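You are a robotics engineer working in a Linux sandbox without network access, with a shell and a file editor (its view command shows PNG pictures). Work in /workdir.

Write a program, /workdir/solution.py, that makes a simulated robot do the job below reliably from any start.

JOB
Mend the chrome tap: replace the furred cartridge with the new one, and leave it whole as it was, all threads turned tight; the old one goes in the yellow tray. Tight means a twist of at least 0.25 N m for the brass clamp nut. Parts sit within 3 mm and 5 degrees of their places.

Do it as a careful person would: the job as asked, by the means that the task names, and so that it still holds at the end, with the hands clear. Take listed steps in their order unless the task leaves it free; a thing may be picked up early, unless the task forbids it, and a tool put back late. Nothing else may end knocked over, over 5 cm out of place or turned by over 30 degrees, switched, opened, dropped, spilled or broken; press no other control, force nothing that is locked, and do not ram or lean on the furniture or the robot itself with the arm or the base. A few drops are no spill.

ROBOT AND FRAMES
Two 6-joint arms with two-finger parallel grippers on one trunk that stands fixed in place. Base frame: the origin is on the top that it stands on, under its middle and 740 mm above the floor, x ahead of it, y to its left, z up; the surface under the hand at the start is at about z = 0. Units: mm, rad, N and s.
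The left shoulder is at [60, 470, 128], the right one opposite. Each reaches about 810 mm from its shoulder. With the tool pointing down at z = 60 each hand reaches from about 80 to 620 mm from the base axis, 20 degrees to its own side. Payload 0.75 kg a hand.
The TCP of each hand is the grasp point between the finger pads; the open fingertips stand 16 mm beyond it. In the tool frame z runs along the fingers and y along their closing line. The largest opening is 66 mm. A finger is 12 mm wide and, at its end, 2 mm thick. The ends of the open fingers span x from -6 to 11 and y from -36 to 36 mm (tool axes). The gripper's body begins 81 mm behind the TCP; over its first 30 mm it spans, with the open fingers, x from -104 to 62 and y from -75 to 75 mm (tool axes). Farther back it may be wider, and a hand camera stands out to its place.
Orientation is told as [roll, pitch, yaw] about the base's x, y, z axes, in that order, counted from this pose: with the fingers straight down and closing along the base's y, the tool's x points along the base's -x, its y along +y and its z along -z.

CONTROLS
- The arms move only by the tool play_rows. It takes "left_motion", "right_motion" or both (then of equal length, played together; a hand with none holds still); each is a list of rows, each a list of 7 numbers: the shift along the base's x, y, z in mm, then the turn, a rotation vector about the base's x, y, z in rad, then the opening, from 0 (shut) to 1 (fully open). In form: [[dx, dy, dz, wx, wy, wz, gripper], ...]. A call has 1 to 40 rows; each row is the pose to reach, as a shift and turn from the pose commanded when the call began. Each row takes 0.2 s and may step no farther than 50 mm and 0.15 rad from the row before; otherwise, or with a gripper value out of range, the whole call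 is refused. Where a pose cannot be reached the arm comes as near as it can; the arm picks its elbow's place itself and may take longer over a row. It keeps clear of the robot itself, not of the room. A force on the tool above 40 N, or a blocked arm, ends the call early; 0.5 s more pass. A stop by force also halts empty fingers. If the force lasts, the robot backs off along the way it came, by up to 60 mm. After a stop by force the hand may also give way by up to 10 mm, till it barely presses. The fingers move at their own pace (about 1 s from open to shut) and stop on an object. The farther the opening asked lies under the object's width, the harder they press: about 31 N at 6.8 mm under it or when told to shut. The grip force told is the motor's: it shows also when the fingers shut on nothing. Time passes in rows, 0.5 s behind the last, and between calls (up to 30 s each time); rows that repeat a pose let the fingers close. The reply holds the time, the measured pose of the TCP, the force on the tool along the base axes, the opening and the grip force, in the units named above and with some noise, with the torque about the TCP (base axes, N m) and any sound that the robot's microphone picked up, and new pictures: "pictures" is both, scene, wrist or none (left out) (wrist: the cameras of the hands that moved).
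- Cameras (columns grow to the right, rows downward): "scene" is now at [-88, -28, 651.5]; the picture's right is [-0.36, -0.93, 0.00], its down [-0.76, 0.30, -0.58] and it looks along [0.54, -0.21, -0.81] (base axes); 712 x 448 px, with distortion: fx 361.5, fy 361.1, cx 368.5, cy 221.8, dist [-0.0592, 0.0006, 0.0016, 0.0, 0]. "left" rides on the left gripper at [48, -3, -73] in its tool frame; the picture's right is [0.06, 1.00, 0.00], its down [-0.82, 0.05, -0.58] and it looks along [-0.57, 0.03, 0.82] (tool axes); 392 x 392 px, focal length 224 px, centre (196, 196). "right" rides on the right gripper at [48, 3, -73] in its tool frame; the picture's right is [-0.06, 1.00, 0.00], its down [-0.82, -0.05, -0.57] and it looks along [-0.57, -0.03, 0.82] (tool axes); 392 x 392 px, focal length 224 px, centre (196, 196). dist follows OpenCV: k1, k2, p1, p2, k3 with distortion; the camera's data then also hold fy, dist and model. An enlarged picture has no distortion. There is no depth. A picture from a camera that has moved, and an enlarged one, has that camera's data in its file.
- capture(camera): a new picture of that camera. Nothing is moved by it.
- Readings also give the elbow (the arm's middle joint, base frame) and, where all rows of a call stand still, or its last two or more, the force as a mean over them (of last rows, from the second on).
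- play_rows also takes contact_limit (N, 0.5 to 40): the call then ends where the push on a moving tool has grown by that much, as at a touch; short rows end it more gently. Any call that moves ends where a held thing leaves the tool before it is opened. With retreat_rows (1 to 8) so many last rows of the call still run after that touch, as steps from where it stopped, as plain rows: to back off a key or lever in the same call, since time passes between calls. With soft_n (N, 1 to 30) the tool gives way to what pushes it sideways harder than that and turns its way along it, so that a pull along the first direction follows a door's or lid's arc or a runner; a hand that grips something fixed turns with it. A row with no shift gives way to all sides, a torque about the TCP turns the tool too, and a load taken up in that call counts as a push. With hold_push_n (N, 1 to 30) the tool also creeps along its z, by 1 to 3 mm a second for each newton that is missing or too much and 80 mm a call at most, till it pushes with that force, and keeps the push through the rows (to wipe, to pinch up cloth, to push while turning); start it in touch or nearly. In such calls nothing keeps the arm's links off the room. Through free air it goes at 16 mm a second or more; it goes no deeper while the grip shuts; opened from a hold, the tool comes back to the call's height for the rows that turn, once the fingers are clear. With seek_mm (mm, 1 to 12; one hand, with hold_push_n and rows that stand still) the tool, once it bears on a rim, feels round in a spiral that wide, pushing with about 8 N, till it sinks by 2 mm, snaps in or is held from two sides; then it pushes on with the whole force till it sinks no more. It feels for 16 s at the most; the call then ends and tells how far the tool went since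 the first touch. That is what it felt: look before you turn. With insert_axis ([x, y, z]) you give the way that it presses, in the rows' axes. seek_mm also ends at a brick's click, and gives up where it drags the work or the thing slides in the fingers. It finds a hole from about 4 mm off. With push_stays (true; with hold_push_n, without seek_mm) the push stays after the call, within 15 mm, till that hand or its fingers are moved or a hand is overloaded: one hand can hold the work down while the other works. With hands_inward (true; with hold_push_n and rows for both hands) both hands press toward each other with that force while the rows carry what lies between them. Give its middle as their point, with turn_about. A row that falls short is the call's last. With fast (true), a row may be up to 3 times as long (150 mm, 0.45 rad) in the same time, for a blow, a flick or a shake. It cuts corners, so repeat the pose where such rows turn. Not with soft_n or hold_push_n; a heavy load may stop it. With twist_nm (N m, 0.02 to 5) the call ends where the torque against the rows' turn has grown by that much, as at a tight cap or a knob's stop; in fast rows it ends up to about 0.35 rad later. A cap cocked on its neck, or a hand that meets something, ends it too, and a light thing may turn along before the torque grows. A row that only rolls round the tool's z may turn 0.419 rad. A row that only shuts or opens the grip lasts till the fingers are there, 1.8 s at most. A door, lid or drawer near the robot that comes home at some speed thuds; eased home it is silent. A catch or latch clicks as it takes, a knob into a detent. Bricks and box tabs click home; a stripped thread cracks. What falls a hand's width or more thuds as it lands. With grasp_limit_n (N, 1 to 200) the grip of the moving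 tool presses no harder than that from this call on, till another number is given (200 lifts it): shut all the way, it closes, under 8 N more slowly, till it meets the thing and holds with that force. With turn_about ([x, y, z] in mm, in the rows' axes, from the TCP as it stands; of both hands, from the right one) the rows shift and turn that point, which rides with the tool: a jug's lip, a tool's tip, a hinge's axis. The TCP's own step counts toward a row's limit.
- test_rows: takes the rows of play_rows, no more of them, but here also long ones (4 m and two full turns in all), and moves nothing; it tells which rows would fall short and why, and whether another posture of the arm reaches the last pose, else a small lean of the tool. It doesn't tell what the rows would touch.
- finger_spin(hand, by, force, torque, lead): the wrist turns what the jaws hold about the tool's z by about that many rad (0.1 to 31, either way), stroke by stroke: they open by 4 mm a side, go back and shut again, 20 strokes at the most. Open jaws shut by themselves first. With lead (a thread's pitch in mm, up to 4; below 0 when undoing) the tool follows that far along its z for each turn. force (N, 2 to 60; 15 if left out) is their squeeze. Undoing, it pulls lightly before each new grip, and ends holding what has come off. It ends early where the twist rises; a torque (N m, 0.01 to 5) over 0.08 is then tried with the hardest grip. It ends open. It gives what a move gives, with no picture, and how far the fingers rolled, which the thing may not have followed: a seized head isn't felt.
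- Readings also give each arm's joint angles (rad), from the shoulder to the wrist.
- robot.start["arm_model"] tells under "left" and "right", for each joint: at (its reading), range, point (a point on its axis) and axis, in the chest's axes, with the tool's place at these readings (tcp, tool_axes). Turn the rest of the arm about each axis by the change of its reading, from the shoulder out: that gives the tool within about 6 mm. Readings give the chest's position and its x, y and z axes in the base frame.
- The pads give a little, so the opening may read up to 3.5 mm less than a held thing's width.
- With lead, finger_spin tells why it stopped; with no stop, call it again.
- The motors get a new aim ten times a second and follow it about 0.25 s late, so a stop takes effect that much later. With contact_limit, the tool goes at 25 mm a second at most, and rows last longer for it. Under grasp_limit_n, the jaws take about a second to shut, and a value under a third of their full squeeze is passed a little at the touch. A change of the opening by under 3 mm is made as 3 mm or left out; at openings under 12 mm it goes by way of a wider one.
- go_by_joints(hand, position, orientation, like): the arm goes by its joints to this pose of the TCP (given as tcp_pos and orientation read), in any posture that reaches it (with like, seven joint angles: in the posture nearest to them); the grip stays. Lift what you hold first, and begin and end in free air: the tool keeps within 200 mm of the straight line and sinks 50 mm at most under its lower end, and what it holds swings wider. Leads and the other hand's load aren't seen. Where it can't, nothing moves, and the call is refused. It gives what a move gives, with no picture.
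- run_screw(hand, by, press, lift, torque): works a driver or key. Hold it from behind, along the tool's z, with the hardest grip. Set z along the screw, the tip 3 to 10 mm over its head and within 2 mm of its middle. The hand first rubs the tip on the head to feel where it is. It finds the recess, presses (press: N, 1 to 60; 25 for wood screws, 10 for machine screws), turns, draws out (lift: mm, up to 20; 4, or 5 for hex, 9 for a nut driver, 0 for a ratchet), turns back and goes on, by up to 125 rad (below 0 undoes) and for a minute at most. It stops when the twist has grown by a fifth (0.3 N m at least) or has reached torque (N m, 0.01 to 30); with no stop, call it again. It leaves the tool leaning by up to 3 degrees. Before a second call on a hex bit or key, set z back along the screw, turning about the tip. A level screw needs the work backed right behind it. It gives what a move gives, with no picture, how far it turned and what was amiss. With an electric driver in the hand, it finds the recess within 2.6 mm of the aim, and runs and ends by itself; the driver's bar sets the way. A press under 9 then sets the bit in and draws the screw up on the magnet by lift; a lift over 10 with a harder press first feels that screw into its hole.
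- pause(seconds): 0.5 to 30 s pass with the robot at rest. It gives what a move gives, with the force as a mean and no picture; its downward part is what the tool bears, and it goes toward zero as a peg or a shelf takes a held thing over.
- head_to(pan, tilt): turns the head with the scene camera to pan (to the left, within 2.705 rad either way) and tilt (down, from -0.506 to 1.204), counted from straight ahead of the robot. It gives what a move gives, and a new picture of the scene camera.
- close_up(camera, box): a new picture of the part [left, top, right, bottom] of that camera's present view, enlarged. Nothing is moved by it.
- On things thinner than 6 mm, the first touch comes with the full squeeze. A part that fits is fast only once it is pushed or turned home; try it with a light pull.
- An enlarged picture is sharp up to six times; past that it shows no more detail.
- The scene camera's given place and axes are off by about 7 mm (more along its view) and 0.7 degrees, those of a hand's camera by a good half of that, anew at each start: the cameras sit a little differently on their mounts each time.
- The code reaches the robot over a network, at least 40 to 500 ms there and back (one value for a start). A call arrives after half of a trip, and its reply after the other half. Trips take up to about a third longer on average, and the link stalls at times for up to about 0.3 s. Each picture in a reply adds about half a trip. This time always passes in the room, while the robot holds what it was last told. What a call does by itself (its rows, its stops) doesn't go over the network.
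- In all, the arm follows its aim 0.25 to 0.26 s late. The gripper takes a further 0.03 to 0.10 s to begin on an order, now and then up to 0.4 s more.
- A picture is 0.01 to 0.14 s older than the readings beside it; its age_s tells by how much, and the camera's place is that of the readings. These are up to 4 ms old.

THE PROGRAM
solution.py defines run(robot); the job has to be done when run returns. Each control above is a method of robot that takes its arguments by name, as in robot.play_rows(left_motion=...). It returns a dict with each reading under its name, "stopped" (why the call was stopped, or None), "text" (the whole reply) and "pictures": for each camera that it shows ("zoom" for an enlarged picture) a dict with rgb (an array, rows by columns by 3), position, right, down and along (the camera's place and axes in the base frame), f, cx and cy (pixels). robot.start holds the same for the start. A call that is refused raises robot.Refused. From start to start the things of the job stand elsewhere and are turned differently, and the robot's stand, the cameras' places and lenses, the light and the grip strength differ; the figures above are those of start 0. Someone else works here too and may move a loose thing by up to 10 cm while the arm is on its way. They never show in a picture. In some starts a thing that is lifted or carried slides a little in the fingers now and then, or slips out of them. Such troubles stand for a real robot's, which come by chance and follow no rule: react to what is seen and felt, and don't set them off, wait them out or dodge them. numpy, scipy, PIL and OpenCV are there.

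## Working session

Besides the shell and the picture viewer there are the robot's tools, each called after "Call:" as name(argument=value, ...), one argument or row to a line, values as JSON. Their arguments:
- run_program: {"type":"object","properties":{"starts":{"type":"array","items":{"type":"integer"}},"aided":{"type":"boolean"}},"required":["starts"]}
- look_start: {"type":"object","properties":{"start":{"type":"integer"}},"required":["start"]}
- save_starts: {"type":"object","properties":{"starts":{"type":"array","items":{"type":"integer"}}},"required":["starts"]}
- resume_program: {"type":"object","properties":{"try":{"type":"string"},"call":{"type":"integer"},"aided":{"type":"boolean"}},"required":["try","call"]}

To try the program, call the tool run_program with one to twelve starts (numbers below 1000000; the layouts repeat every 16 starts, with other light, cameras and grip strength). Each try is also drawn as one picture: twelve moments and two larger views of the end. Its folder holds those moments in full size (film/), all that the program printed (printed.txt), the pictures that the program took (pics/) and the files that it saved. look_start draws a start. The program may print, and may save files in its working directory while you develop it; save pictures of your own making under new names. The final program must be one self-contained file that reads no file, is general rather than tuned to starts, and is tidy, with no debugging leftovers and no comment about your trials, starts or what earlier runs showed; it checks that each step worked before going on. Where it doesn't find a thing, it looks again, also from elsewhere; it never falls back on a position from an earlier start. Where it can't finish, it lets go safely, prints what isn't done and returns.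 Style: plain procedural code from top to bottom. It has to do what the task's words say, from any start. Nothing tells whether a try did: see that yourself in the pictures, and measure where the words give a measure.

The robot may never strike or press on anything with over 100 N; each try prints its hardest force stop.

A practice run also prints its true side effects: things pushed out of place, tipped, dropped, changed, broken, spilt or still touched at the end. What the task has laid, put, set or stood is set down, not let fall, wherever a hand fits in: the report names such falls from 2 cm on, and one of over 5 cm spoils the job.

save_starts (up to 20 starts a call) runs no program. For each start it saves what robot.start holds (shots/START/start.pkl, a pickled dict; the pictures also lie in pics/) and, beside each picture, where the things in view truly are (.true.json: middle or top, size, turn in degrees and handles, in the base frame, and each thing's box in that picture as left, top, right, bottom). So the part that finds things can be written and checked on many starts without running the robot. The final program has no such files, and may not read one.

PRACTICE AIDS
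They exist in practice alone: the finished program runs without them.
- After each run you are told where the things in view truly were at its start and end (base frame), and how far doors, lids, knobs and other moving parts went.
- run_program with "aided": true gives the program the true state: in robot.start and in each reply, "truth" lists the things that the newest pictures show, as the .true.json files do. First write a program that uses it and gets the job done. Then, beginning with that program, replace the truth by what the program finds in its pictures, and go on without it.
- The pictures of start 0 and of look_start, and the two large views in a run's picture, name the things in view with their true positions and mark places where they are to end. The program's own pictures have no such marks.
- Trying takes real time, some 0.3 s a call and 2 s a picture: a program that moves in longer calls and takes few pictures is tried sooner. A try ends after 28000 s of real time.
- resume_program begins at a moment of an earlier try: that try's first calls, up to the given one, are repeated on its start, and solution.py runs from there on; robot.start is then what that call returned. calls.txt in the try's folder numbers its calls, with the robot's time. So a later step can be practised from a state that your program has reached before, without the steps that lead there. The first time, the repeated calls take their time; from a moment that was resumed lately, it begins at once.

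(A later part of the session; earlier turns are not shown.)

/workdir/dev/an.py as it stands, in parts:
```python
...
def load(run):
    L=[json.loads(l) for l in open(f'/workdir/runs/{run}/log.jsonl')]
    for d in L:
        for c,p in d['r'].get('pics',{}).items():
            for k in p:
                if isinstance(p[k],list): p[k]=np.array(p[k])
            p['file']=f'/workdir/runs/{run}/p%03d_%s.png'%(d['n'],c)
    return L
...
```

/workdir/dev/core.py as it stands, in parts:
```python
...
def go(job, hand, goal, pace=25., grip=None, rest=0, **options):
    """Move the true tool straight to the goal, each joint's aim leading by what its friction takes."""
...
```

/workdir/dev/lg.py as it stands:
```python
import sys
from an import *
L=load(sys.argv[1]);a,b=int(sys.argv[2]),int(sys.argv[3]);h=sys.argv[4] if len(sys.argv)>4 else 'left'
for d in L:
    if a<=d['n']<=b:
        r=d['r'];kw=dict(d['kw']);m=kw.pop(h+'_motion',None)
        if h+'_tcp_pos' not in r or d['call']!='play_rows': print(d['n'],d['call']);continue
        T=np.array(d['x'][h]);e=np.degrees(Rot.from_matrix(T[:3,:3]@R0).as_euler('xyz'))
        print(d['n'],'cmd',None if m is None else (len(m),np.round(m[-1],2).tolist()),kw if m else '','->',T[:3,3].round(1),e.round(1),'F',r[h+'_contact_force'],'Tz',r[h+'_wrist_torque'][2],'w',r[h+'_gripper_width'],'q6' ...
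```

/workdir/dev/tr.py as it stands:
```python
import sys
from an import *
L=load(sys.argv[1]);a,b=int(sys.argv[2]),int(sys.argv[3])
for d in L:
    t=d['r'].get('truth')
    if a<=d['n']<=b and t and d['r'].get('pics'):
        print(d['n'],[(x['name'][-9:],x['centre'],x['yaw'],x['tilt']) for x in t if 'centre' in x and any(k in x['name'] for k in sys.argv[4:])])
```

```bash
cd /workdir/dev; python3 - <<'E'
from an import *
L=load('031_start11')
for d in L[100:109]:
    r=d['r'];print(d['n'],r['clock'],r['left_tcp_pos'],r['left_orientation'],r['left_joint angles'],r['left_contact_force'],r['left_wrist_torque'],np.round(d['kw']['left_motion'][-1],2))
print(L[103]['r']['text'][:700])
E
cd ../runs; for s in 1 3 6 7 8 10 13 15 16 25 30; do echo -n "$s: "; grep "grip nut" 031_start$s/dev.txt | sed 's/.*p \[\([^]]*\)\] o \[\([^]]*\)\].*w \([0-9.]*\) .*/\1 | \2 | \3/' | awk '{printf "(%s,%s y%d w%s) ", $1,$2,$7,$9}'; echo; done
```

```text
100 155.4 [387.9, 31.9, 138.1] [-0.094, -0.039, -0.585] [0.901, 0.677, 0.0, 0.852, 0.077, 1.546, 0.312] [-7.4, 8.6, -2.4] [-0.17, -0.21, 0.02] [ 0.34 -0.25 -8.23  0.01  0.01  0.    0.85]
101 157.6 [388.1, 32.3, 136.8] [0.092, 0.001, 2.793] [0.899, 0.691, 0.0, 0.831, 0.077, 1.569, -2.59] [-5.8, 7.4, -2.7] [-0.09, 0.04, 0.04] [-0.   -0.   -0.   -0.04 -0.31 -2.9   0.85]
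102 159.1 [390.4, 34.2, 136.5] [0.085, 0.006, 2.784] [0.897, 0.693, 0.0, 0.829, 0.07, 1.571, -2.602] [-1.5, 3.0, 3.4] [0.08, -0.05, -0.06] [0. 0. 0. 0. 0. 0. 0.]
103 161.5 [406.9, 49.5, 139.8] [-0.071, -0.047, -0.763] [0.857, 0.679, 0.0, 0.843, 0.068, 1.567, 0.093] [-2.8, 4.4, -1.7] [-0.18, -0.09, 0.01] [0.02 0.13 1.23 0.08 0.55 5.17 0.  ]
104 162.9 [427.3, 69.0, 140.8] [-0.054, -0.044, -0.743] [0.81, 0.679, 0.0, 0.838, 0.051, 1.578, 0.066] [10.9, -3.2, 8.4] [0.34, 0.28, -0.23] [0.   0.   0.   0.   0.   0.   0.85]
105 164.1 [426.1, 67.6, 140.8] [-0.054, -0.045, -0.735] [0.813, 0.677, 0.0, 0.841, 0.051, 1.573, 0.079] [3.7, 23.6, 8.3] [0.1, 0.4, -0.94] [-39.53 -36.88  -0.77  -0.03   0.01   0.     0.85]
106 164.9 [427.7, 69.8, 140.8] [-0.052, -0.046, -0.731] [0.81, 0.675, 0.0, 0.845, 0.049, 1.574, 0.079] [-5.0, 5.1, -2.8] [0.01, 0.01, 0.03] [-38.8  -35.86  -1.1   -0.03   0.02  -0.01   0.85]
107 166.1 [426.4, 68.5, 141.0] [-0.052, -0.049, -0.716] [0.813, 0.67, 0.0, 0.853, 0.049, 1.564, 0.096] [12.4, 6.3, 12.1] [0.21, 0.57, -0.63] [-40.7  -38.33  -3.27  -0.03   0.02  -0.01   0.85]
108 167.5 [428.0, 68.6, 142.9] [-0.051, -0.053, -0.701] [0.812, 0.672, 0.0, 0.843, 0.045, 1.569, 0.11] [0.6, -0.8, 0.7] [0.05, -0.03, 0.0] [-39.12 -36.93  -2.34  -0.03   0.02  -0.03   0.85]
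clock: 161.5
left_tcp_pos: [406.9, 49.5, 139.8]
left_orientation: [-0.071, -0.047, -0.763]
left_contact_force: [-2.8, 4.4, -1.7]
left_wrist_torque: [-0.18, -0.09, 0.01]
left_gripper_width: 0.0
left_grasp_force: 25.6
left_joint angles: [0.857, 0.679, 0.0, 0.843, 0.068, 1.567, 0.093]
left_elbow: [214.0, 293.0, 323.9]
right_tcp_pos: [255.9, -286.9, 233.8]
right_orientation: [0.005, -0.044, 0.536]
right_contact_force: [0.6, 0.8, 0.4]
right_wrist_torque: [0.02, -0.03, 0.0]
right_gripper_width: 66.0
right_grasp_force: 0.1
right_joint angles: [0.754, -0.328, 0.0, 1.892, -0.003, 1.536, 0.218]
right_elbow: [30.8, -497.9, 431.0]
left joints allow a turn about the tool's z of: [3.142, -2.967]
chest pos
1: (0.2,0.3 y159 w40.3) (0.8,0. y159 w40.1) (1.9,-0.7 y159 w40.1) (0.9,-0.3 y159 w40.5) (-52.2,152.6 y-20 w40.9) (0.5,-1. y97 w40.3) (0.8,-0.1 y96 w39.9) (0.8,-0.6 y97 w40.1) (0.8,-0.3 y96 w40.3) (-0.5,0. y-22 w40.7) 
3: (1.5,0.3 y157 w40.4) (1.5,-0.3 y156 w40.0) (1.5,-0.1 y157 w40.4) (2.5,-0.5 y157 w40.8) (-49.3,151.8 y-49 w40.0) (0.7,1. y94 w40.4) (1.,0.7 y94 w40.0) (0.9,0.4 y94 w40.0) (1.,0.1 y94 w40.4) (0.4,-0.3 y-26 w40.8) 
6: (0.9,-0.2 y158 w40.3) (1.7,-0.8 y159 w40.0) (2.2,-0.9 y159 w40.1) (0.5,-0.4 y159 w40.8) 
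7: (1.1,0.3 y158 w40.3) (-0.3,0.6 y158 w40.0) (2.1,-0.7 y157 w40.0) (-0.3,0.6 y157 w40.5) (-49.8,150.4 y-19 w40.6) (1.1,-1.4 y95 w40.5) (0.9,1.1 y94 w40.0) (0.8,0.5 y95 w40.0) (0.8,0.6 y95 w40.3) (0.1,-0.1 y-24 w40.5) 
8: (1.6,0.9 y159 w40.2) (1.8,0.3 y159 w40.2) (1.5,0.5 y159 w40.2) (1.6,0.5 y159 w40.2) (-49.6,151. y-20 w41.0) (0.5,-0.9 y97 w41.1) (0.4,-0.7 y96 w40.5) (0.7,-0.9 y96 w39.8) (0.7,-1.1 y96 w40.2) (1.9,-1.5 y-23 w41.0) 
10: (0.,0.3 y161 w40.0) (0.2,0.1 y160 w40.0) (0.3,-0.1 y161 w40.0) (-0.1,0.3 y162 w40.7) (-52.2,154.1 y-19 w40.7) (0.9,0.2 y98 w40.3) (0.8,1.1 y98 w40.0) (1.,-0.2 y98 w40.0) (0.8,1.1 y98 w40.3) (-0.5,0.2 y-21 w40.7) 
13: (1.,-0.4 y156 w40.8) (0.6,-0.3 y156 w40.1) (-0.1,0. y155 w40.5) (-0.4,-0. y155 w40.5) (-55.,154.8 y-34 w40.1) (0.7,1.4 y94 w41.1) (0.5,-0.2 y93 w40.8) (0.4,0.4 y93 w40.5) (0.5,-0.1 y93 w39.8) (-0.5,0.3 y-26 w39.8) 
15: (0.4,-0.2 y155 w41.0) (0.9,-0.6 y156 w40.2) (1.2,-0.6 y155 w40.2) (0.2,-0.4 y156 w40.6) (-52.,152.7 y-49 w41.0) (0.5,-1.7 y92 w39.8) (0.8,-0.9 y92 w40.2) (0.5,0.5 y92 w40.6) (0.,0.1 y92 w41.0) (0.5,-0.8 y-28 w39.8) 
16: (1.,-0.1 y152 w41.0) (-0.,0.2 y152 w40.0) (0.4,-0.3 y152 w40.3) (0.1,0.3 y152 w41.0) (-50.4,152.2 y-19 w41.0) (0.7,-0.2 y89 w40.3) (0.5,0.9 y90 w40.3) (0.7,-0.5 y89 w40.6) (0.7,0.9 y90 w41.0) (0.3,-0.1 y-30 w41.0) 
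25: (1.2,-0.7 y158 w40.5) (0.9,-0.8 y158 w40.0) (0.5,-0.7 y159 w40.5) (0.4,-0.4 y159 w40.8) (-0.8,-0.1 y158 w40.8) (0.8,-1.4 y158 w40.5) (0.3,-0.8 y159 w40.2) (0.5,-0.8 y158 w40.2) (4.2,1.1 y159 w40.2) (-50.9,153.6 y-19 w41.0) (0.7,-0.7 y96 w40.0) (0.9,-0.4 y96 w40.2) (1.,-0.6 y96 w40.5) (0.7,-0.6 y96 w40.8) (0.2,-0.9 y-23 w41.0) 
30: (1.1,-0. y161 w40.0) (0.6,-0.2 y161 w39.8) (-0.7,0.4 y161 w40.4) (1.1,-0.4 y161 w40.2) (-52.5,154.1 y-20 w41.0) (0.8,-0.8 y98 w40.0) (0.7,0.5 y97 w39.8) (-0.5,0.5 y98 w40.0) (-0.5,-0.1 y98 w40.2) (1.,-0.5 y-21 w41.0) 
```

```bash
cd /workdir/runs; f(){ grep -v Traceback 031_start$1/dev.txt | cut -c1-150 | awk -v a=$2 -v b=$3 '$1+0>=a && $1+0<=b' | grep -v "tint\|  yaw\|(12, 2, 14)"; }; f 25 85 195; grep -h "!!" 031_start*/dev.txt | cut -d' ' -f3- | sed 's/row [0-9]*/row/g' | cut -c1-70 | sort | uniq -c; for s in 1 3 7 10 13 15 16 25 30; do echo -n "$s: "; grep "==" 031_start$s/dev.txt | awk '{printf "%s:%s%s ", $1,substr($3,1,5),substr($4,1,1)}'; echo; done
```

```text
85 push 6  p [  1.1 235.8  34.8] o [ -0.2  -0.2 -35.2] F [-1.6, -0.2, 8.6] Tz 0.07 w 48.6 q6 -0.09
88 == strip nut
91   fit nut (4, 4, 0) [  0.6  -0.6 133. ] lean [ 0. -0.] seen 0.77 | T  [390, 41, 119] y-90 t0
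102 grip nut p [  1.2  -0.7 127.3] o [ -0.3  -0.  158.7] F [1.6, -0.7, 3.2] Tz 0.0 w 40.5 q6 -2.60
103 roll 5.20 p [  0.7  -0.9 128.3] o [-0.1 -0.1 95.9] F [1.6, -1.8, 1.7] Tz -0.04 w 40.0 q6 2.59
107 grip nut p [  0.9  -0.8 127.2] o [ -0.2   0.  158.9] F [-3.6, 4.8, 0.6] Tz -0.02 w 40.0 q6 -2.60
108 roll 5.20 p [  0.7  -0.8 128.8] o [-0.2 -0.2 96.1] F [-7.6, 7.5, -4.1] Tz -0.02 w 40.0 q6 2.59
112 grip nut p [  0.5  -0.7 128.2] o [ -0.2  -0.1 159.4] F [-5.8, 7.2, -0.3] Tz -0.02 w 40.5 q6 -2.59
113 roll 5.20 p [  0.6  -0.6 129.3] o [-0.1 -0.3 96.6] F [10.5, -12.6, 8.2] Tz 0.01 w 40.5 q6 2.60
117 grip nut p [  0.4  -0.4 129.8] o [ -0.2  -0.1 159.1] F [-9.4, 12.6, 0.5] Tz 0.08 w 40.8 q6 -2.59
118 roll 5.20 p [  0.9  -0.1 130.7] o [-0.1 -0.4 96.5] F [4.6, -5.8, 4.6] Tz 0.02 w 40.8 q6 2.60
122   fit nut (10, 2, 10) [  0.5  -1.1 139.4] lean [1.7 1.2] seen 0.81 | T  [390, 41, 124] y16 t0
122   held [0.3 0.2 6.4] yaw 96.6
134 grip nut p [ -0.8  -0.1 134. ] o [ -0.   -0.2 158.8] F [10.4, -14.9, 6.3] Tz 0.02 w 40.8 q6 -2.60
135 !! stopped in row 9 (left hand): the held thing left the tool; the commanded pose is now the measured one
135 roll 5.20 p [  5.3 -14.5 152.3] o [ -2.9  -4.7 -26.7] F [6.3, -6.5, -2.1] Tz 0.01 w 0.0 q6 0.45
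144   fit nut (4, 4, 8) [  1.1  -1.  137.1] lean [-0.  0.] seen 0.83 | T  [390, 37, 127] y77 t2
155 grip nut p [  0.8  -1.4 127.3] o [ -0.2   0.1 158.8] F [10.7, -14.5, 0.6] Tz -0.06 w 40.5 q6 -2.59
156 roll 5.20 p [  0.9  -0.1 134.1] o [-0.8  0.5 96.5] F [5.9, -6.3, 1.6] Tz 0.02 w 40.5 q6 2.60
165 grip nut p [  0.3  -0.8 132. ] o [ -0.1  -0.  159. ] F [7.7, -10.4, 0.7] Tz -0.02 w 40.2 q6 -2.59
166 roll 5.20 p [  0.4  -0.6 140.2] o [-1.1  0.7 96.7] F [-7.7, 11.5, -5.8] Tz 0.02 w 40.2 q6 2.61
175 grip nut p [  0.5  -0.8 129.7] o [  0.    0.2 158.7] F [12.6, -17.0, 0.3] Tz -0.05 w 40.2 q6 -2.59
176 roll 5.20 p [ -0.4   0.1 137.7] o [-1.2  0.6 96.5] F [0.1, -0.1, -0.8] Tz -0.05 w 40.2 q6 2.61
186 grip nut p [  4.2   1.1 134. ] o [  0.1   0.7 159.8] F [0.4, 1.0, -0.4] Tz 0.01 w 40.2 q6 -2.58
187 roll 5.20 p [ -1.4  -1.1 146.1] o [-1.5  1.2 96.9] F [-4.2, 5.4, -2.0] Tz 0.0 w 40.2 q6 2.62
189   fit nut (10, 2, 10) [ -1.3   2.5 157.8] lean [-0.4 -0.2] seen 0.96 | T  [387, 40, 147] y-163 t2
189   held [-3.3 -0.3 -0.9] yaw 97.3
194   fit nut (10, 2, 10) [ -0.6  -5.6 198.3] lean [-2.2 -0.4] seen 0.93 | T  [390, 35, 184] y-163 t2
194   held [-3.3 -0.3 -1. ] yaw 96.9
195 == set_down nut
     24 heard: pop
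     18 heard: snap
      1 left hand out of reach, approached as far as the arm can: row (row: th
      1 right hand out of reach, approached as far as the arm can: row (row: t
      1 stopped in row (left hand): it sank and bears again, or is held from t
      3 stopped in row (left hand): the arm was blocked (hand on something out
      2 stopped in row (left hand): the held thing left the tool; the commande
     20 stopped in row (left hand): the torque grew by the amount asked; the c
1: 44:stripl 72:set_dl 80:strips 96:set_ds 104:stripn 145:set_dn 154:stripr 171:set_dr 181:take_ 200:lay_i 209:findr 227:put_i 241:turn_ 272:refitr 272:findl 284:put_or 303:refitn 303:findl 315:put_on 325:tight 376:refits 376:findl 387:put_os 403:presss 414:refitl 414:findl 425:put_ol 441:pressl 
3: 44:stripl 61:set_dl 69:strips 85:set_ds 93:stripn 132:set_dn 141:stripr 159:set_dr 169:take_ 186:lay_i 195:findr 209:put_i 224:turn_ 243:refitr 243:findl 259:put_or 276:refitn 276:findl 288:put_on 299:tight 332:refits 332:findl 344:put_os 364:presss 372:refitl 372:findl 383:put_ol 397:pressl 
7: 44:stripl 55:set_dl 63:strips 79:set_ds 87:stripn 135:set_dn 144:stripr 162:set_dr 172:take_ 186:lay_i 195:findr 209:put_i 222:turn_ 243:refitr 243:findl 256:put_or 275:refitn 275:findl 287:put_on 298:tight 336:refits 336:findl 351:put_os 370:presss 379:refitl 379:findl 390:put_ol 404:pressl 
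10: 44:stripl 58:set_dl 66:strips 90:set_ds 98:stripn 140:set_dn 149:stripr 162:set_dr 172:take_ 189:lay_i 198:findr 213:put_i 228:turn_ 247:refitr 247:findl 259:put_or 282:refitn 282:findl 294:put_on 305:tight 343:refits 343:findl 354:put_os 374:presss 384:refitl 384:findl 397:put_ol 420:pressl 
13: 44:stripl 57:set_dl 65:strips 81:set_ds 89:stripn 126:set_dn 135:stripr 151:set_dr 161:take_ 177:lay_i 186:findr 202:put_i 231:turn_ 251:refitr 251:findl 263:put_or 284:refitn 284:findl 296:put_on 307:tight 350:refits 350:findl 361:put_os 377:presss 397:refitl 397:findl 410:put_ol 423:pressl 
15: 44:stripl 58:set_dl 66:strips 89:set_ds 97:stripn 145:set_dn 154:stripr 189:set_dr 199:take_ 215:lay_i 224:findr 238:put_i 253:turn_ 327:refitr 327:findl 343:put_or 360:refitn 360:findl 372:put_on 386:tight 426:refits 426:findl 437:put_os 454:presss 465:refitl 465:findl 476:put_ol 490:pressl 
16: 44:stripl 59:set_dl 67:strips 85:set_ds 93:stripn 131:set_dn 140:stripr 155:set_dr 165:take_ 181:lay_i 190:findr 205:put_i 238:turn_ 257:refitr 257:findl 273:put_or 288:refitn 288:findl 304:put_on 323:tight 359:refits 359:findl 370:put_os 388:presss 399:refitl 399:findl 410:put_ol 425:pressl 
25: 44:stripl 57:set_dl 65:strips 80:set_ds 88:stripn 195:set_dn 204:stripr 222:set_dr 232:take_ 248:lay_i 257:findr 271:put_i 286:turn_ 306:refitr 306:findl 318:put_or 344:refitn 344:findl 359:put_on 370:tight 403:refits 403:findl 414:put_os 435:presss 443:refitl 443:findl 454:put_ol 468:pressl 
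30: 44:stripl 57:set_dl 65:strips 81:set_ds 89:stripn 136:set_dn 145:stripr 159:set_dr 169:take_ 185:lay_i 194:findr 210:put_i 235:turn_ 254:refitr 254:findl 259:findl 277:put_or 293:refitn 293:findl 305:put_on 315:tight 354:refits 354:findl 365:put_os 382:presss 390:refitl 390:findl 401:put_ol 422:pressl 
```

```bash
cd /workdir/dev; python3 lg.py 031_start25 117 135 | cut -c1-190; python3 tr.py 031_start25 117 150 nut; python3 lg.py 031_start7 116 130 | cut -c1-190;  cd ../runs; for s in 1 3 7 8 10 13 15 16 25 30; do echo -n "$s: "; grep " roll -" 031_start$s/dev.txt | awk '{printf "%s(%s) ", $3,$NF}';  grep "fit nut (2" 031_start$s/dev.txt | awk '{print $(NF-1)}'; done
```

```text
117 cmd (1, [0.0, 0.0, 0.0, 0.0, 0.0, 0.0, 0.0]) {} -> [  0.4  -0.4 129.8] [ -0.2  -0.1 159.1] F [-9.4, 12.6, 0.5] Tz 0.08 w 40.8 q6 -2.592 
118 cmd (13, [-0.03, -0.01, 1.24, -0.13, -0.04, 5.2, 0.0]) {} -> [  0.9  -0.1 130.7] [-0.1 -0.4 96.5] F [4.6, -5.8, 4.6] Tz 0.02 w 40.8 q6 2.597 
119 cmd (2, [0.32, -0.56, 13.67, -0.0, -0.0, 0.0, 0.0]) {} -> [  0.8  -0.6 145.3] [-0.3 -0.1 96.7] F [-10.6, 14.7, -4.7] Tz -0.03 w 41.9 q6 2.602 
120 cmd (1, [0.07, 0.69, -5.62, 0.01, 0.0, -0.0, 0.0]) {} -> [  0.6  -0.9 145.8] [-0.3  0.  96.7] F [-0.8, 1.7, 7.0] Tz -0.01 w 40.8 q6 2.602 
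121 cmd (1, [0.5, 0.73, -5.09, 0.01, 0.0, -0.0, 0.0]) {} -> [  0.6  -0.8 145.8] [-0.5  0.2 96.6] F [-3.0, 3.7, 10.9] Tz -0.01 w 40.8 q6 2.602 
122 close_up
123 cmd (4, [1.0, 0.05, -15.11, 0.01, 0.0, -0.0, 0.0]) {} -> [  0.6  -1.4 144.4] [-0.6  0.8 95.7] F [-2.4, 3.7, 20.8] Tz -0.1 w 40.2 q6 2.587 
124 cmd (1, [0.0, 0.0, 0.0, 0.0, 0.0, 0.0, 0.85]) {} -> [  0.8  -1.5 144.4] [-0.8  0.8 95.7] F [1.0, -1.2, 1.1] Tz -0.02 w 56.4 q6 2.585 
125 cmd (1, [-0.42, 1.19, -14.5, 0.02, 0.02, 0.0, 0.85]) {} -> [ -0.   -0.4 108.9] [ 1.  -1.8 96. ] F [-6.2, 8.1, -0.6] Tz -0.01 w 56.4 q6 2.59 
126 cmd (1, [0.68, -0.53, 34.71, -0.05, -0.03, -0.01, 0.85]) {} -> [ -0.1  -0.1 123.3] [ 0.4 -0.8 95.9] F [1.6, -1.8, -4.7] Tz 0.05 w 56.4 q6 2.588 
127 cmd (1, [0.65, -0.54, 9.17, -0.01, -0.01, -0.0, 0.85]) {} -> [  1.7  -0.7 132.4] [ 0.2 -0.1 95.8] F [2.0, -3.2, -5.0] Tz -0.02 w 56.4 q6 2.585 
128 cmd (7, [0.0, -0.0, -0.0, 0.1, -0.05, -2.59, 0.85]) {} -> [  1.6  -0.6 137.3] [ -0.4  -0.4 -52.7] F [-1.9, 2.1, -3.5] Tz 0.03 w 56.4 q6 -0.01 
129 cmd (7, [0.0, -0.0, -0.0, 0.1, -0.05, -2.59, 0.85]) {} -> [  2.3  -0.3 138.9] [  0.5   0.2 158.9] F [2.8, -3.1, -2.9] Tz 0.01 w 56.4 q6 -2.601 
130 cmd (1, [-2.09, 0.41, -8.51, 0.01, 0.0, 0.0, 0.85]) {} -> [  2.    0.9 130.5] [ -0.2   0.1 158.9] F [13.3, -16.0, 3.3] Tz -0.02 w 56.4 q6 -2.599 
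131 cmd (1, [-1.41, -1.7, 2.21, -0.0, 0.0, -0.0, 0.85]) {} -> [ -0.1  -0.1 135.9] [ -0.2   0.  158.8] F [-5.0, 6.8, -6.5] Tz -0.02 w 56.4 q6 -2.595 
132 cmd (1, [0.72, -0.51, -4.85, -0.0, 0.0, 0.0, 0.85]) {} -> [  0.5  -2.2 132. ] [  0.3   0.3 158.8] F [9.6, -11.3, 3.2] Tz 0.04 w 56.4 q6 -2.595 
133 cmd (1, [0.04, 1.81, 0.39, 0.01, 0.0, 0.0, 0.85]) {} -> [ -0.9  -1.  132.8] [  0.1  -0.1 158.8] F [6.6, -10.2, 2.5] Tz 0.03 w 56.4 q6 -2.595 
134 cmd (1, [0.0, 0.0, 0.0, 0.0, 0.0, 0.0, 0.0]) {} -> [ -0.8  -0.1 134. ] [ -0.   -0.2 158.8] F [10.4, -14.9, 6.3] Tz 0.02 w 40.8 q6 -2.597 
135 cmd (13, [-0.03, 0.0, 1.24, -0.13, 0.01, 5.2, 0.0]) {} -> [  5.3 -14.5 152.3] [ -2.9  -4.7 -26.7] F [6.3, -6.5, -2.1] Tz 0.01 w 0.0 q6 0.452 stopped in row 9 (left hand): the held thing 
122 [('clamp nut', [390.0, 41.0, 124.0], 16.0, 0)]
144 [('clamp nut', [390.0, 37.0, 127.0], 77.0, 2)]
116 cmd (7, [0.0, -0.0, -0.0, 0.0, -0.2, -2.59, 0.85]) {} -> [ -0.   -2.  127.8] [ -0.5  -0.2 -53.1] F [11.1, -16.1, 2.9] Tz 0.0 w 55.9 q6 0.005 
117 cmd (7, [0.0, -0.0, -0.0, 0.0, -0.2, -2.59, 0.85]) {} -> [  0.2  -0.4 133.1] [  0.3  -0.2 158.2] F [-2.1, 2.3, -1.8] Tz 0.0 w 55.9 q6 -2.592 
118 cmd (1, [0.35, 0.56, -3.31, 0.0, -0.0, 0.0, 0.85]) {} -> [  1.8  -0.4 131.9] [  0.    0.3 157.8] F [7.8, -9.1, 4.3] Tz 0.01 w 55.9 q6 -2.601 
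119 cmd (1, [0.0, 0.0, 0.0, 0.0, 0.0, 0.0, 0.0]) {} -> [  2.1  -0.7 130.1] [ -0.    0.4 157.9] F [5.4, -6.6, 0.0] Tz -0.04 w 40.0 q6 -2.599 
120 cmd (13, [-0.01, 0.09, 1.24, -0.03, 0.37, 5.19, 0.0]) {} -> [ -0.1  -2.  131.3] [-0.5  0.6 95. ] F [-9.8, 11.8, -5.6] Tz -0.08 w 40.0 q6 2.594 
121 cmd (1, [0.0, 0.0, 0.0, 0.0, 0.0, 0.0, 0.85]) {} -> [ -0.3  -1.1 131.5] [-0.5  0.4 95.6] F [-5.6, 6.4, -3.8] Tz 0.0 w 55.9 q6 2.604 
122 cmd (7, [0.0, -0.0, -0.0, 0.02, -0.18, -2.6, 0.85]) {} -> [ -0.2  -0.5 131.1] [ -0.2  -0.5 -53.3] F [-7.6, 7.8, -5.6] Tz 0.02 w 55.9 q6 0.002 
123 cmd (7, [0.0, -0.0, -0.0, 0.02, -0.18, -2.6, 0.85]) {} -> [  2.    0.2 135.7] [  0.3   0.7 157.6] F [-0.3, -0.2, 1.1] Tz 0.01 w 55.9 q6 -2.602 
124 cmd (1, [-1.29, -0.42, -4.64, 0.01, 0.01, -0.0, 0.85]) {} -> [  1.4  -0.  135.1] [  0.4   0.5 157.5] F [-4.5, 6.2, -0.8] Tz 0.03 w 55.9 q6 -2.606 
125 cmd (1, [-0.55, -0.26, -3.29, 0.01, 0.01, 0.0, 0.85]) {} -> [ -0.3   0.7 129.6] [ -0.4  -0.5 157.4] F [-11.3, 15.5, -5.4] Tz 0.0 w 55.9 q6 -2.604 
126 cmd (1, [0.0, 0.0, 0.0, 0.0, 0.0, 0.0, 0.0]) {} -> [ -0.3   0.6 129.7] [ -0.4  -0.5 157.4] F [-9.2, 10.6, -0.1] Tz 0.0 w 40.5 q6 -2.604 
127 cmd (13, [0.01, 0.06, 1.24, 0.06, 0.27, 5.19, 0.0]) {} -> [  0.1   0.4 130.4] [ 0.1 -0.5 95.5] F [-11.2, 16.0, -0.5] Tz 0.02 w 40.5 q6 2.601 
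128 cmd (2, [1.04, -1.28, 13.02, -0.01, -0.01, -0.0, 0.0]) {} -> [  0.3  -1.4 139.9] [-0.  -0.3 95.7] F [-2.8, 2.3, -0.9] Tz -0.01 w 40.5 q6 2.606 
129 close_up
130 cmd (2, [-0.4, 2.75, 14.19, 0.0, 0.0, -0.0, 0.0]) {} -> [ -0.8  -0.1 155.6] [-0.  -0.3 95.7] F [-12.2, 15.3, -5.8] Tz 0.02 w 40.5 q6 2.604 
1: -2.30(0.30) -5.20(-2.58) -5.20(-2.60) -5.20(-2.59) -3.90(-0.47) -0.50(0.50) y-118
3: -2.26(0.36) -1.32(-0.97) -5.20(-2.59) -5.20(-2.60) -5.20(-2.59) -3.90(-0.45) -0.50(0.49) y-91
7: -2.29(0.33) -5.20(-2.58) -5.20(-2.62) -5.20(-2.58) -3.90(-0.50) -0.50(0.51) y-124
8: -2.30(0.30) -0.36(-0.07) -5.20(-2.59) -5.20(-2.59) -5.20(-2.59) -3.90(-0.78) -0.50(0.31) y-139
10: -2.35(0.28) -5.20(-2.60) -5.20(-2.59) -5.20(-2.59) -3.90(-0.43) -0.50(0.49) y-117
13: -2.25(0.35) -0.76(-0.41) -5.20(-2.58) -5.20(-2.60) -5.20(-2.60) -3.90(-0.52) -0.50(0.49) y-99
15: -2.26(0.37) -1.36(-0.98) -0.00(0.37) -0.00(0.37) -0.02(0.36) -5.20(-2.59) -5.20(-2.60) -5.20(-2.60) -3.90(-0.76) -0.50(0.48) y-104
16: -2.19(0.43) -0.95(-0.53) -5.20(-2.60) -5.20(-2.59) -5.20(-2.59) -3.90(-0.39) -0.50(0.31) y-117
25: -2.30(0.32) -5.20(-2.58) -5.20(-2.60) -5.20(-2.59) -3.90(-0.35) -0.50(0.32) y70
30: -2.35(0.27) -0.45(-0.18) -5.20(-2.59) -5.20(-2.60) -5.20(-2.58) -3.90(-0.42) -0.50(0.49) y-116
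```

```bash
cd /workdir/dev; cat > t38.py <<'E'
from an import *
import collections
S=collections.defaultdict(list)
for s in (1,3,6,7,8,10,13,15,16,25,30):
    run='031_start%d'%s;L=load(run)
    for l in open('/workdir/runs/%s/go.txt'%run):
        w=l.split();n=int(w[0]);h=w[1];v=np.array(w[2:],float)
        if n<45: continue
        def kind(d):
            if d['call']!='play_rows': return 'pic'
            m=d['kw'].get(h+'_motion')
            if m is None: return 'other'
            if 'hold_push_n' in d['kw']: return 'push'
            if not np.any(np.array(m)[:,:6]): return 'open' if m[0][6]>0 else 'shut'
            return 'roll' if abs(m[-1][5])>1.5 else 'go'
        prev=[k for k in (kind(d) for d in L[n-4:n]) if k not in('pic','other')]
        key=tuple(prev[-2:]) if prev and prev[-1] in('open',) else tuple(prev[-1:])
        A=np.array(L[n-1]['x'][h]);dist=np.linalg.norm(v[1:4]-A[:3,3])
        near=np.hypot(*v[1:3])<30
        S[(h,near,key,'S' if dist<5 else 'M' if dist<20 else 'L')].append(v[4:7])
for k in sorted(S):
    a=np.array(S[k])
    if len(a)>5: print(k,len(a),a.mean(0).round(1),a.std(0).round(1),np.abs(a).max(0).round(1))
E
python3 t38.py; python3 lg.py 031_start7 59 63 | cut -c1-190;python3 lg.py 031_start7 363 379 | cut -c1-210
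```

```text
('left', np.False_, (), 'L') 21 [-0.1 -0.5 -7.3] [1.4 1.3 1.8] [ 3.2  3.4 11.1]
('left', np.False_, ('go',), 'L') 528 [0.  0.1 0. ] [1.9 2.1 4.3] [ 5.7  5.4 14.9]
('left', np.False_, ('go',), 'M') 103 [-0.4  0.  -0.7] [0.7 0.7 1.1] [2.5 2.5 5.8]
('left', np.False_, ('go',), 'S') 33 [-0.7  0.4 -0.7] [0.9 1.3 2.3] [2.3 2.5 5.9]
('left', np.False_, ('go', 'open'), 'M') 20 [ 0.  -0.5 -0.1] [0.7 0.8 0.6] [1.5 1.9 1.3]
('left', np.False_, ('push', 'open'), 'L') 44 [-2.  -0.3 -4.8] [3.5 5.  3.5] [12.9 15.5 12.5]
('left', np.False_, ('roll',), 'L') 11 [0.2 2.6 1.8] [1.  1.  1.7] [1.8 4.4 3.7]
('left', np.False_, ('shut',), 'L') 39 [ 0.3  0.3 -0. ] [1.1 1.  1.7] [2.4 2.1 4.8]
('left', np.True_, ('go',), 'L') 140 [ 0.3 -1.1 -1.7] [1.1 1.2 3.9] [ 3.6  4.4 20.4]
('left', np.True_, ('go',), 'M') 673 [-0.   0.  -1.4] [1.1 1.3 3.9] [ 7.3  5.6 15.9]
('left', np.True_, ('go',), 'S') 280 [-0.   0.  -0.4] [1.  1.1 4. ] [ 3.4  4.2 11.8]
('left', np.True_, ('go', 'open'), 'L') 9 [-0.3  0.4  2.3] [0.3 0.4 2.5] [1.  1.1 4.6]
('left', np.True_, ('go', 'open'), 'M') 13 [-0.7  0.4 -3.2] [1.1 1.4 7.4] [ 2.8  3.1 23.6]
('left', np.True_, ('push',), 'M') 27 [ -0.1   0.3 -12.4] [1.1 0.9 6.2] [ 2.1  2.1 19.6]
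('left', np.True_, ('push', 'open'), 'L') 15 [-0.6  0.5 -0.1] [0.6 0.8 2.9] [1.7 1.6 6.1]
('left', np.True_, ('push', 'open'), 'M') 30 [-0.5  0.6  0.6] [0.7 0.7 2.7] [1.8 1.9 6.1]
('left', np.True_, ('roll',), 'M') 35 [-0.2  0.4 -1.1] [0.8 1.4 3.2] [2.4 7.2 8. ]
('left', np.True_, ('roll',), 'S') 34 [0.1 0.2 0.1] [1.  0.6 3.6] [ 2.6  1.2 10.5]
('left', np.True_, ('shut',), 'M') 22 [-0.5  0.3  1.3] [1.  1.2 7. ] [ 3.3  1.9 13.5]
('right', np.False_, (), 'L') 11 [ 0.5 -1.1 -9.7] [0.9 1.2 1.4] [ 2.4  3.1 13.3]
('right', np.False_, ('go',), 'L') 122 [-0.   0.2  1.8] [1.4 1.9 6.5] [ 5.9  4.8 16.9]
('right', np.False_, ('go',), 'M') 53 [-0.  -0.3 -1.1] [1.1 1.  1.7] [3.4 3.  5.6]
('right', np.False_, ('go',), 'S') 9 [-0.8 -0.4 -1.9] [1.  0.7 0.8] [2.1 1.5 3.5]
('right', np.False_, ('push', 'open'), 'L') 11 [-0.1 -0.3 -3.8] [0.6 1.1 3.3] [ 1.4  1.7 10. ]
('right', np.False_, ('shut',), 'L') 11 [-0.2 -0.7 -2.9] [0.8 0.6 1.5] [1.5 1.7 6. ]
('right', np.True_, ('go',), 'L') 29 [ 0.5  0.3 -2.7] [1.2 1.2 2.5] [2.9 2.5 6.2]
('right', np.True_, ('go',), 'M') 141 [ 0.   0.4 -2.1] [0.8 0.7 3.5] [ 2.3  2.1 10.6]
('right', np.True_, ('go',), 'S') 45 [-0.2  0.1 -1.3] [1.2 0.8 3.1] [ 4.5  1.9 10.3]
('right', np.True_, ('push',), 'M') 8 [-0.7 -1.1 -6.4] [1.  1.4 1.2] [1.9 2.3 8.5]
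('right', np.True_, ('push', 'open'), 'L') 9 [-0.3 -1.4 -8.5] [ 1.2  3.5 10. ] [ 2.3 10.6 33.9]
('right', np.True_, ('shut',), 'M') 11 [ 0.1 -0.2 -4.8] [0.2 0.4 1.6] [0.4 0.8 8.1]
59 close_up
60 cmd (10, [0.0, 0.0, 0.0, 0.0, 0.0, 0.0, 0.0]) {'hold_push_n': 6, 'insert_axis': [-0.003222097268856557, -0.039374744422495, -0.9992193190640649]} -> [-96.7 235.2  33.7] [  0.1 -14.6 -35.3
61 cmd (1, [0.0, 0.0, 0.0, 0.0, 0.0, 0.0, 1.0]) {} -> [-97.4 235.9  33.3] [  0.1 -14.3 -35.3] F [2.2, -1.4, 2.3] Tz -0.02 w 66.0 q6 0.143 
62 cmd (4, [-0.44, -1.83, 86.67, -0.01, -0.01, -0.01, 1.0]) {} -> [-98.1 235.7 112.4] [  0.  -14.2 -35.5] F [1.1, -1.4, -6.1] Tz 0.01 w 66.0 q6 0.122 
63 cmd (6, [70.76, -129.73, 77.4, 0.15, 0.23, -0.01, 1.0]) {} -> [-23.1 106.9 194.2] [  0.2   0.4 -34.8] F [-6.7, 8.7, -3.3] Tz -0.01 w 66.0 q6 0.215 
363 cmd (18, [0.0, 0.0, 0.0, 0.0, 0.0, 0.0, 0.0]) {'hold_push_n': 8, 'insert_axis': [-0.016155397178647682, -0.03964858980929921, -0.9990830758591268]} -> [  3.2  -2.5 128.2] [ -0.3  -2.2 -35.2] F [9.6, -11.7, 
364 close_up
365 cmd (1, [0.0, 0.0, 0.0, 0.0, 0.0, 0.0, 1.0]) {} -> [  3.1  -2.  127.5] [ -0.2  -2.2 -35.4] F [2.9, -2.8, 4.0] Tz -0.03 w 66.0 q6 0.318 
366 cmd (3, [0.6, -0.7, 24.87, -0.01, -0.0, -0.0, 1.0]) {} -> [  1.8  -3.3 148.6] [ -0.2  -2.4 -35.3] F [-10.0, 13.2, -4.9] Tz -0.01 w 66.0 q6 0.321 
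367 cmd (3, [1.54, 1.19, 20.56, 0.0, 0.0, -0.01, 1.0]) {} -> [  1.5  -2.7 169.9] [ -0.1  -2.1 -35.7] F [-11.7, 14.9, -6.1] Tz 0.02 w 66.0 q6 0.314 
368 cmd (3, [1.89, 0.66, 20.32, -0.0, -0.0, 0.0, 1.0]) {} -> [  4.2  -1.8 191.1] [ -0.1  -2.  -35.5] F [-13.2, 17.0, -7.2] Tz 0.03 w 66.0 q6 0.312 
369 cmd (2, [0.28, -0.99, 0.73, 0.02, 0.02, 0.01, 1.0]) {} -> [  5.4  -3.5 191.9] [ -0.3  -0.9 -35. ] F [-11.3, 14.3, -7.0] Tz 0.0 w 66.0 q6 0.321 
370 close_up
371 cmd (1, [0.0, 0.0, 0.0, 0.0, 0.0, 0.0, 0.45]) {} -> [  4.6  -3.5 191.7] [ -0.3  -0.8 -34.8] F [-2.8, 2.9, 0.4] Tz 0.03 w 29.9 q6 0.319 
372 cmd (2, [-1.18, 1.61, -9.25, 0.01, 0.0, -0.0, 0.45]) {} -> [  4.5  -3.2 169.5] [  0.2   0.8 -34.8] F [15.4, -19.6, 5.8] Tz -0.06 w 29.9 q6 0.319 
373 cmd (1, [-1.34, 1.76, -7.28, -0.0, -0.0, -0.0, 0.45]) {} -> [  2.3  -0.5 162.6] [  0.3   0.9 -35. ] F [16.0, -20.5, 5.3] Tz -0.04 w 29.9 q6 0.318 
374 cmd (1, [1.76, -1.89, 2.65, -0.01, -0.01, 0.0, 0.45]) {} -> [  3.9  -2.3 164.9] [ -0.1  -0.1 -35. ] F [13.0, -17.8, 4.6] Tz -0.02 w 29.9 q6 0.316 
375 cmd (12, [0.0, 0.0, 0.0, 0.0, 0.0, 0.0, 0.45]) {'hold_push_n': 24, 'insert_axis': [-0.016460483279531982, -0.04035206961366146, -0.9990499301677063]} -> [  3.5  -1.3 155.3] [ -1.1  -3.9 -35.2] F [1.8, -2.1,
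376 cmd (3, [0.52, -0.64, 22.79, 0.05, 0.04, -0.0, 0.45]) {} -> [  4.2  -2.9 155.3] [  0.5   1.3 -35.1] F [-10.3, 14.5, -0.9] Tz 0.02 w 29.9 q6 0.314 
377 cmd (3, [0.5, -0.33, 26.88, -0.04, -0.03, 0.0, 0.45]) {} -> [  3.8  -3.4 171.9] [ -0.1   0.4 -35.3] F [-8.4, 10.5, -6.5] Tz 0.02 w 29.9 q6 0.314 
378 cmd (4, [0.95, 0.62, 15.57, 0.0, -0.0, 0.0, 0.45]) {} -> [  5.   -4.8 190.9] [ -0.2  -0.3 -34.9] F [-10.2, 13.7, -6.5] Tz -0.04 w 29.9 q6 0.319 
379 cmd (5, [-31.27, 40.13, 38.32, -0.02, -0.01, 0.01, 0.45]) {} -> [-22.7  33.6 221.6] [ -0.1  -0.6 -34.8] F [11.3, -15.1, 7.1] Tz -0.01 w 29.9 q6 0.321 
```

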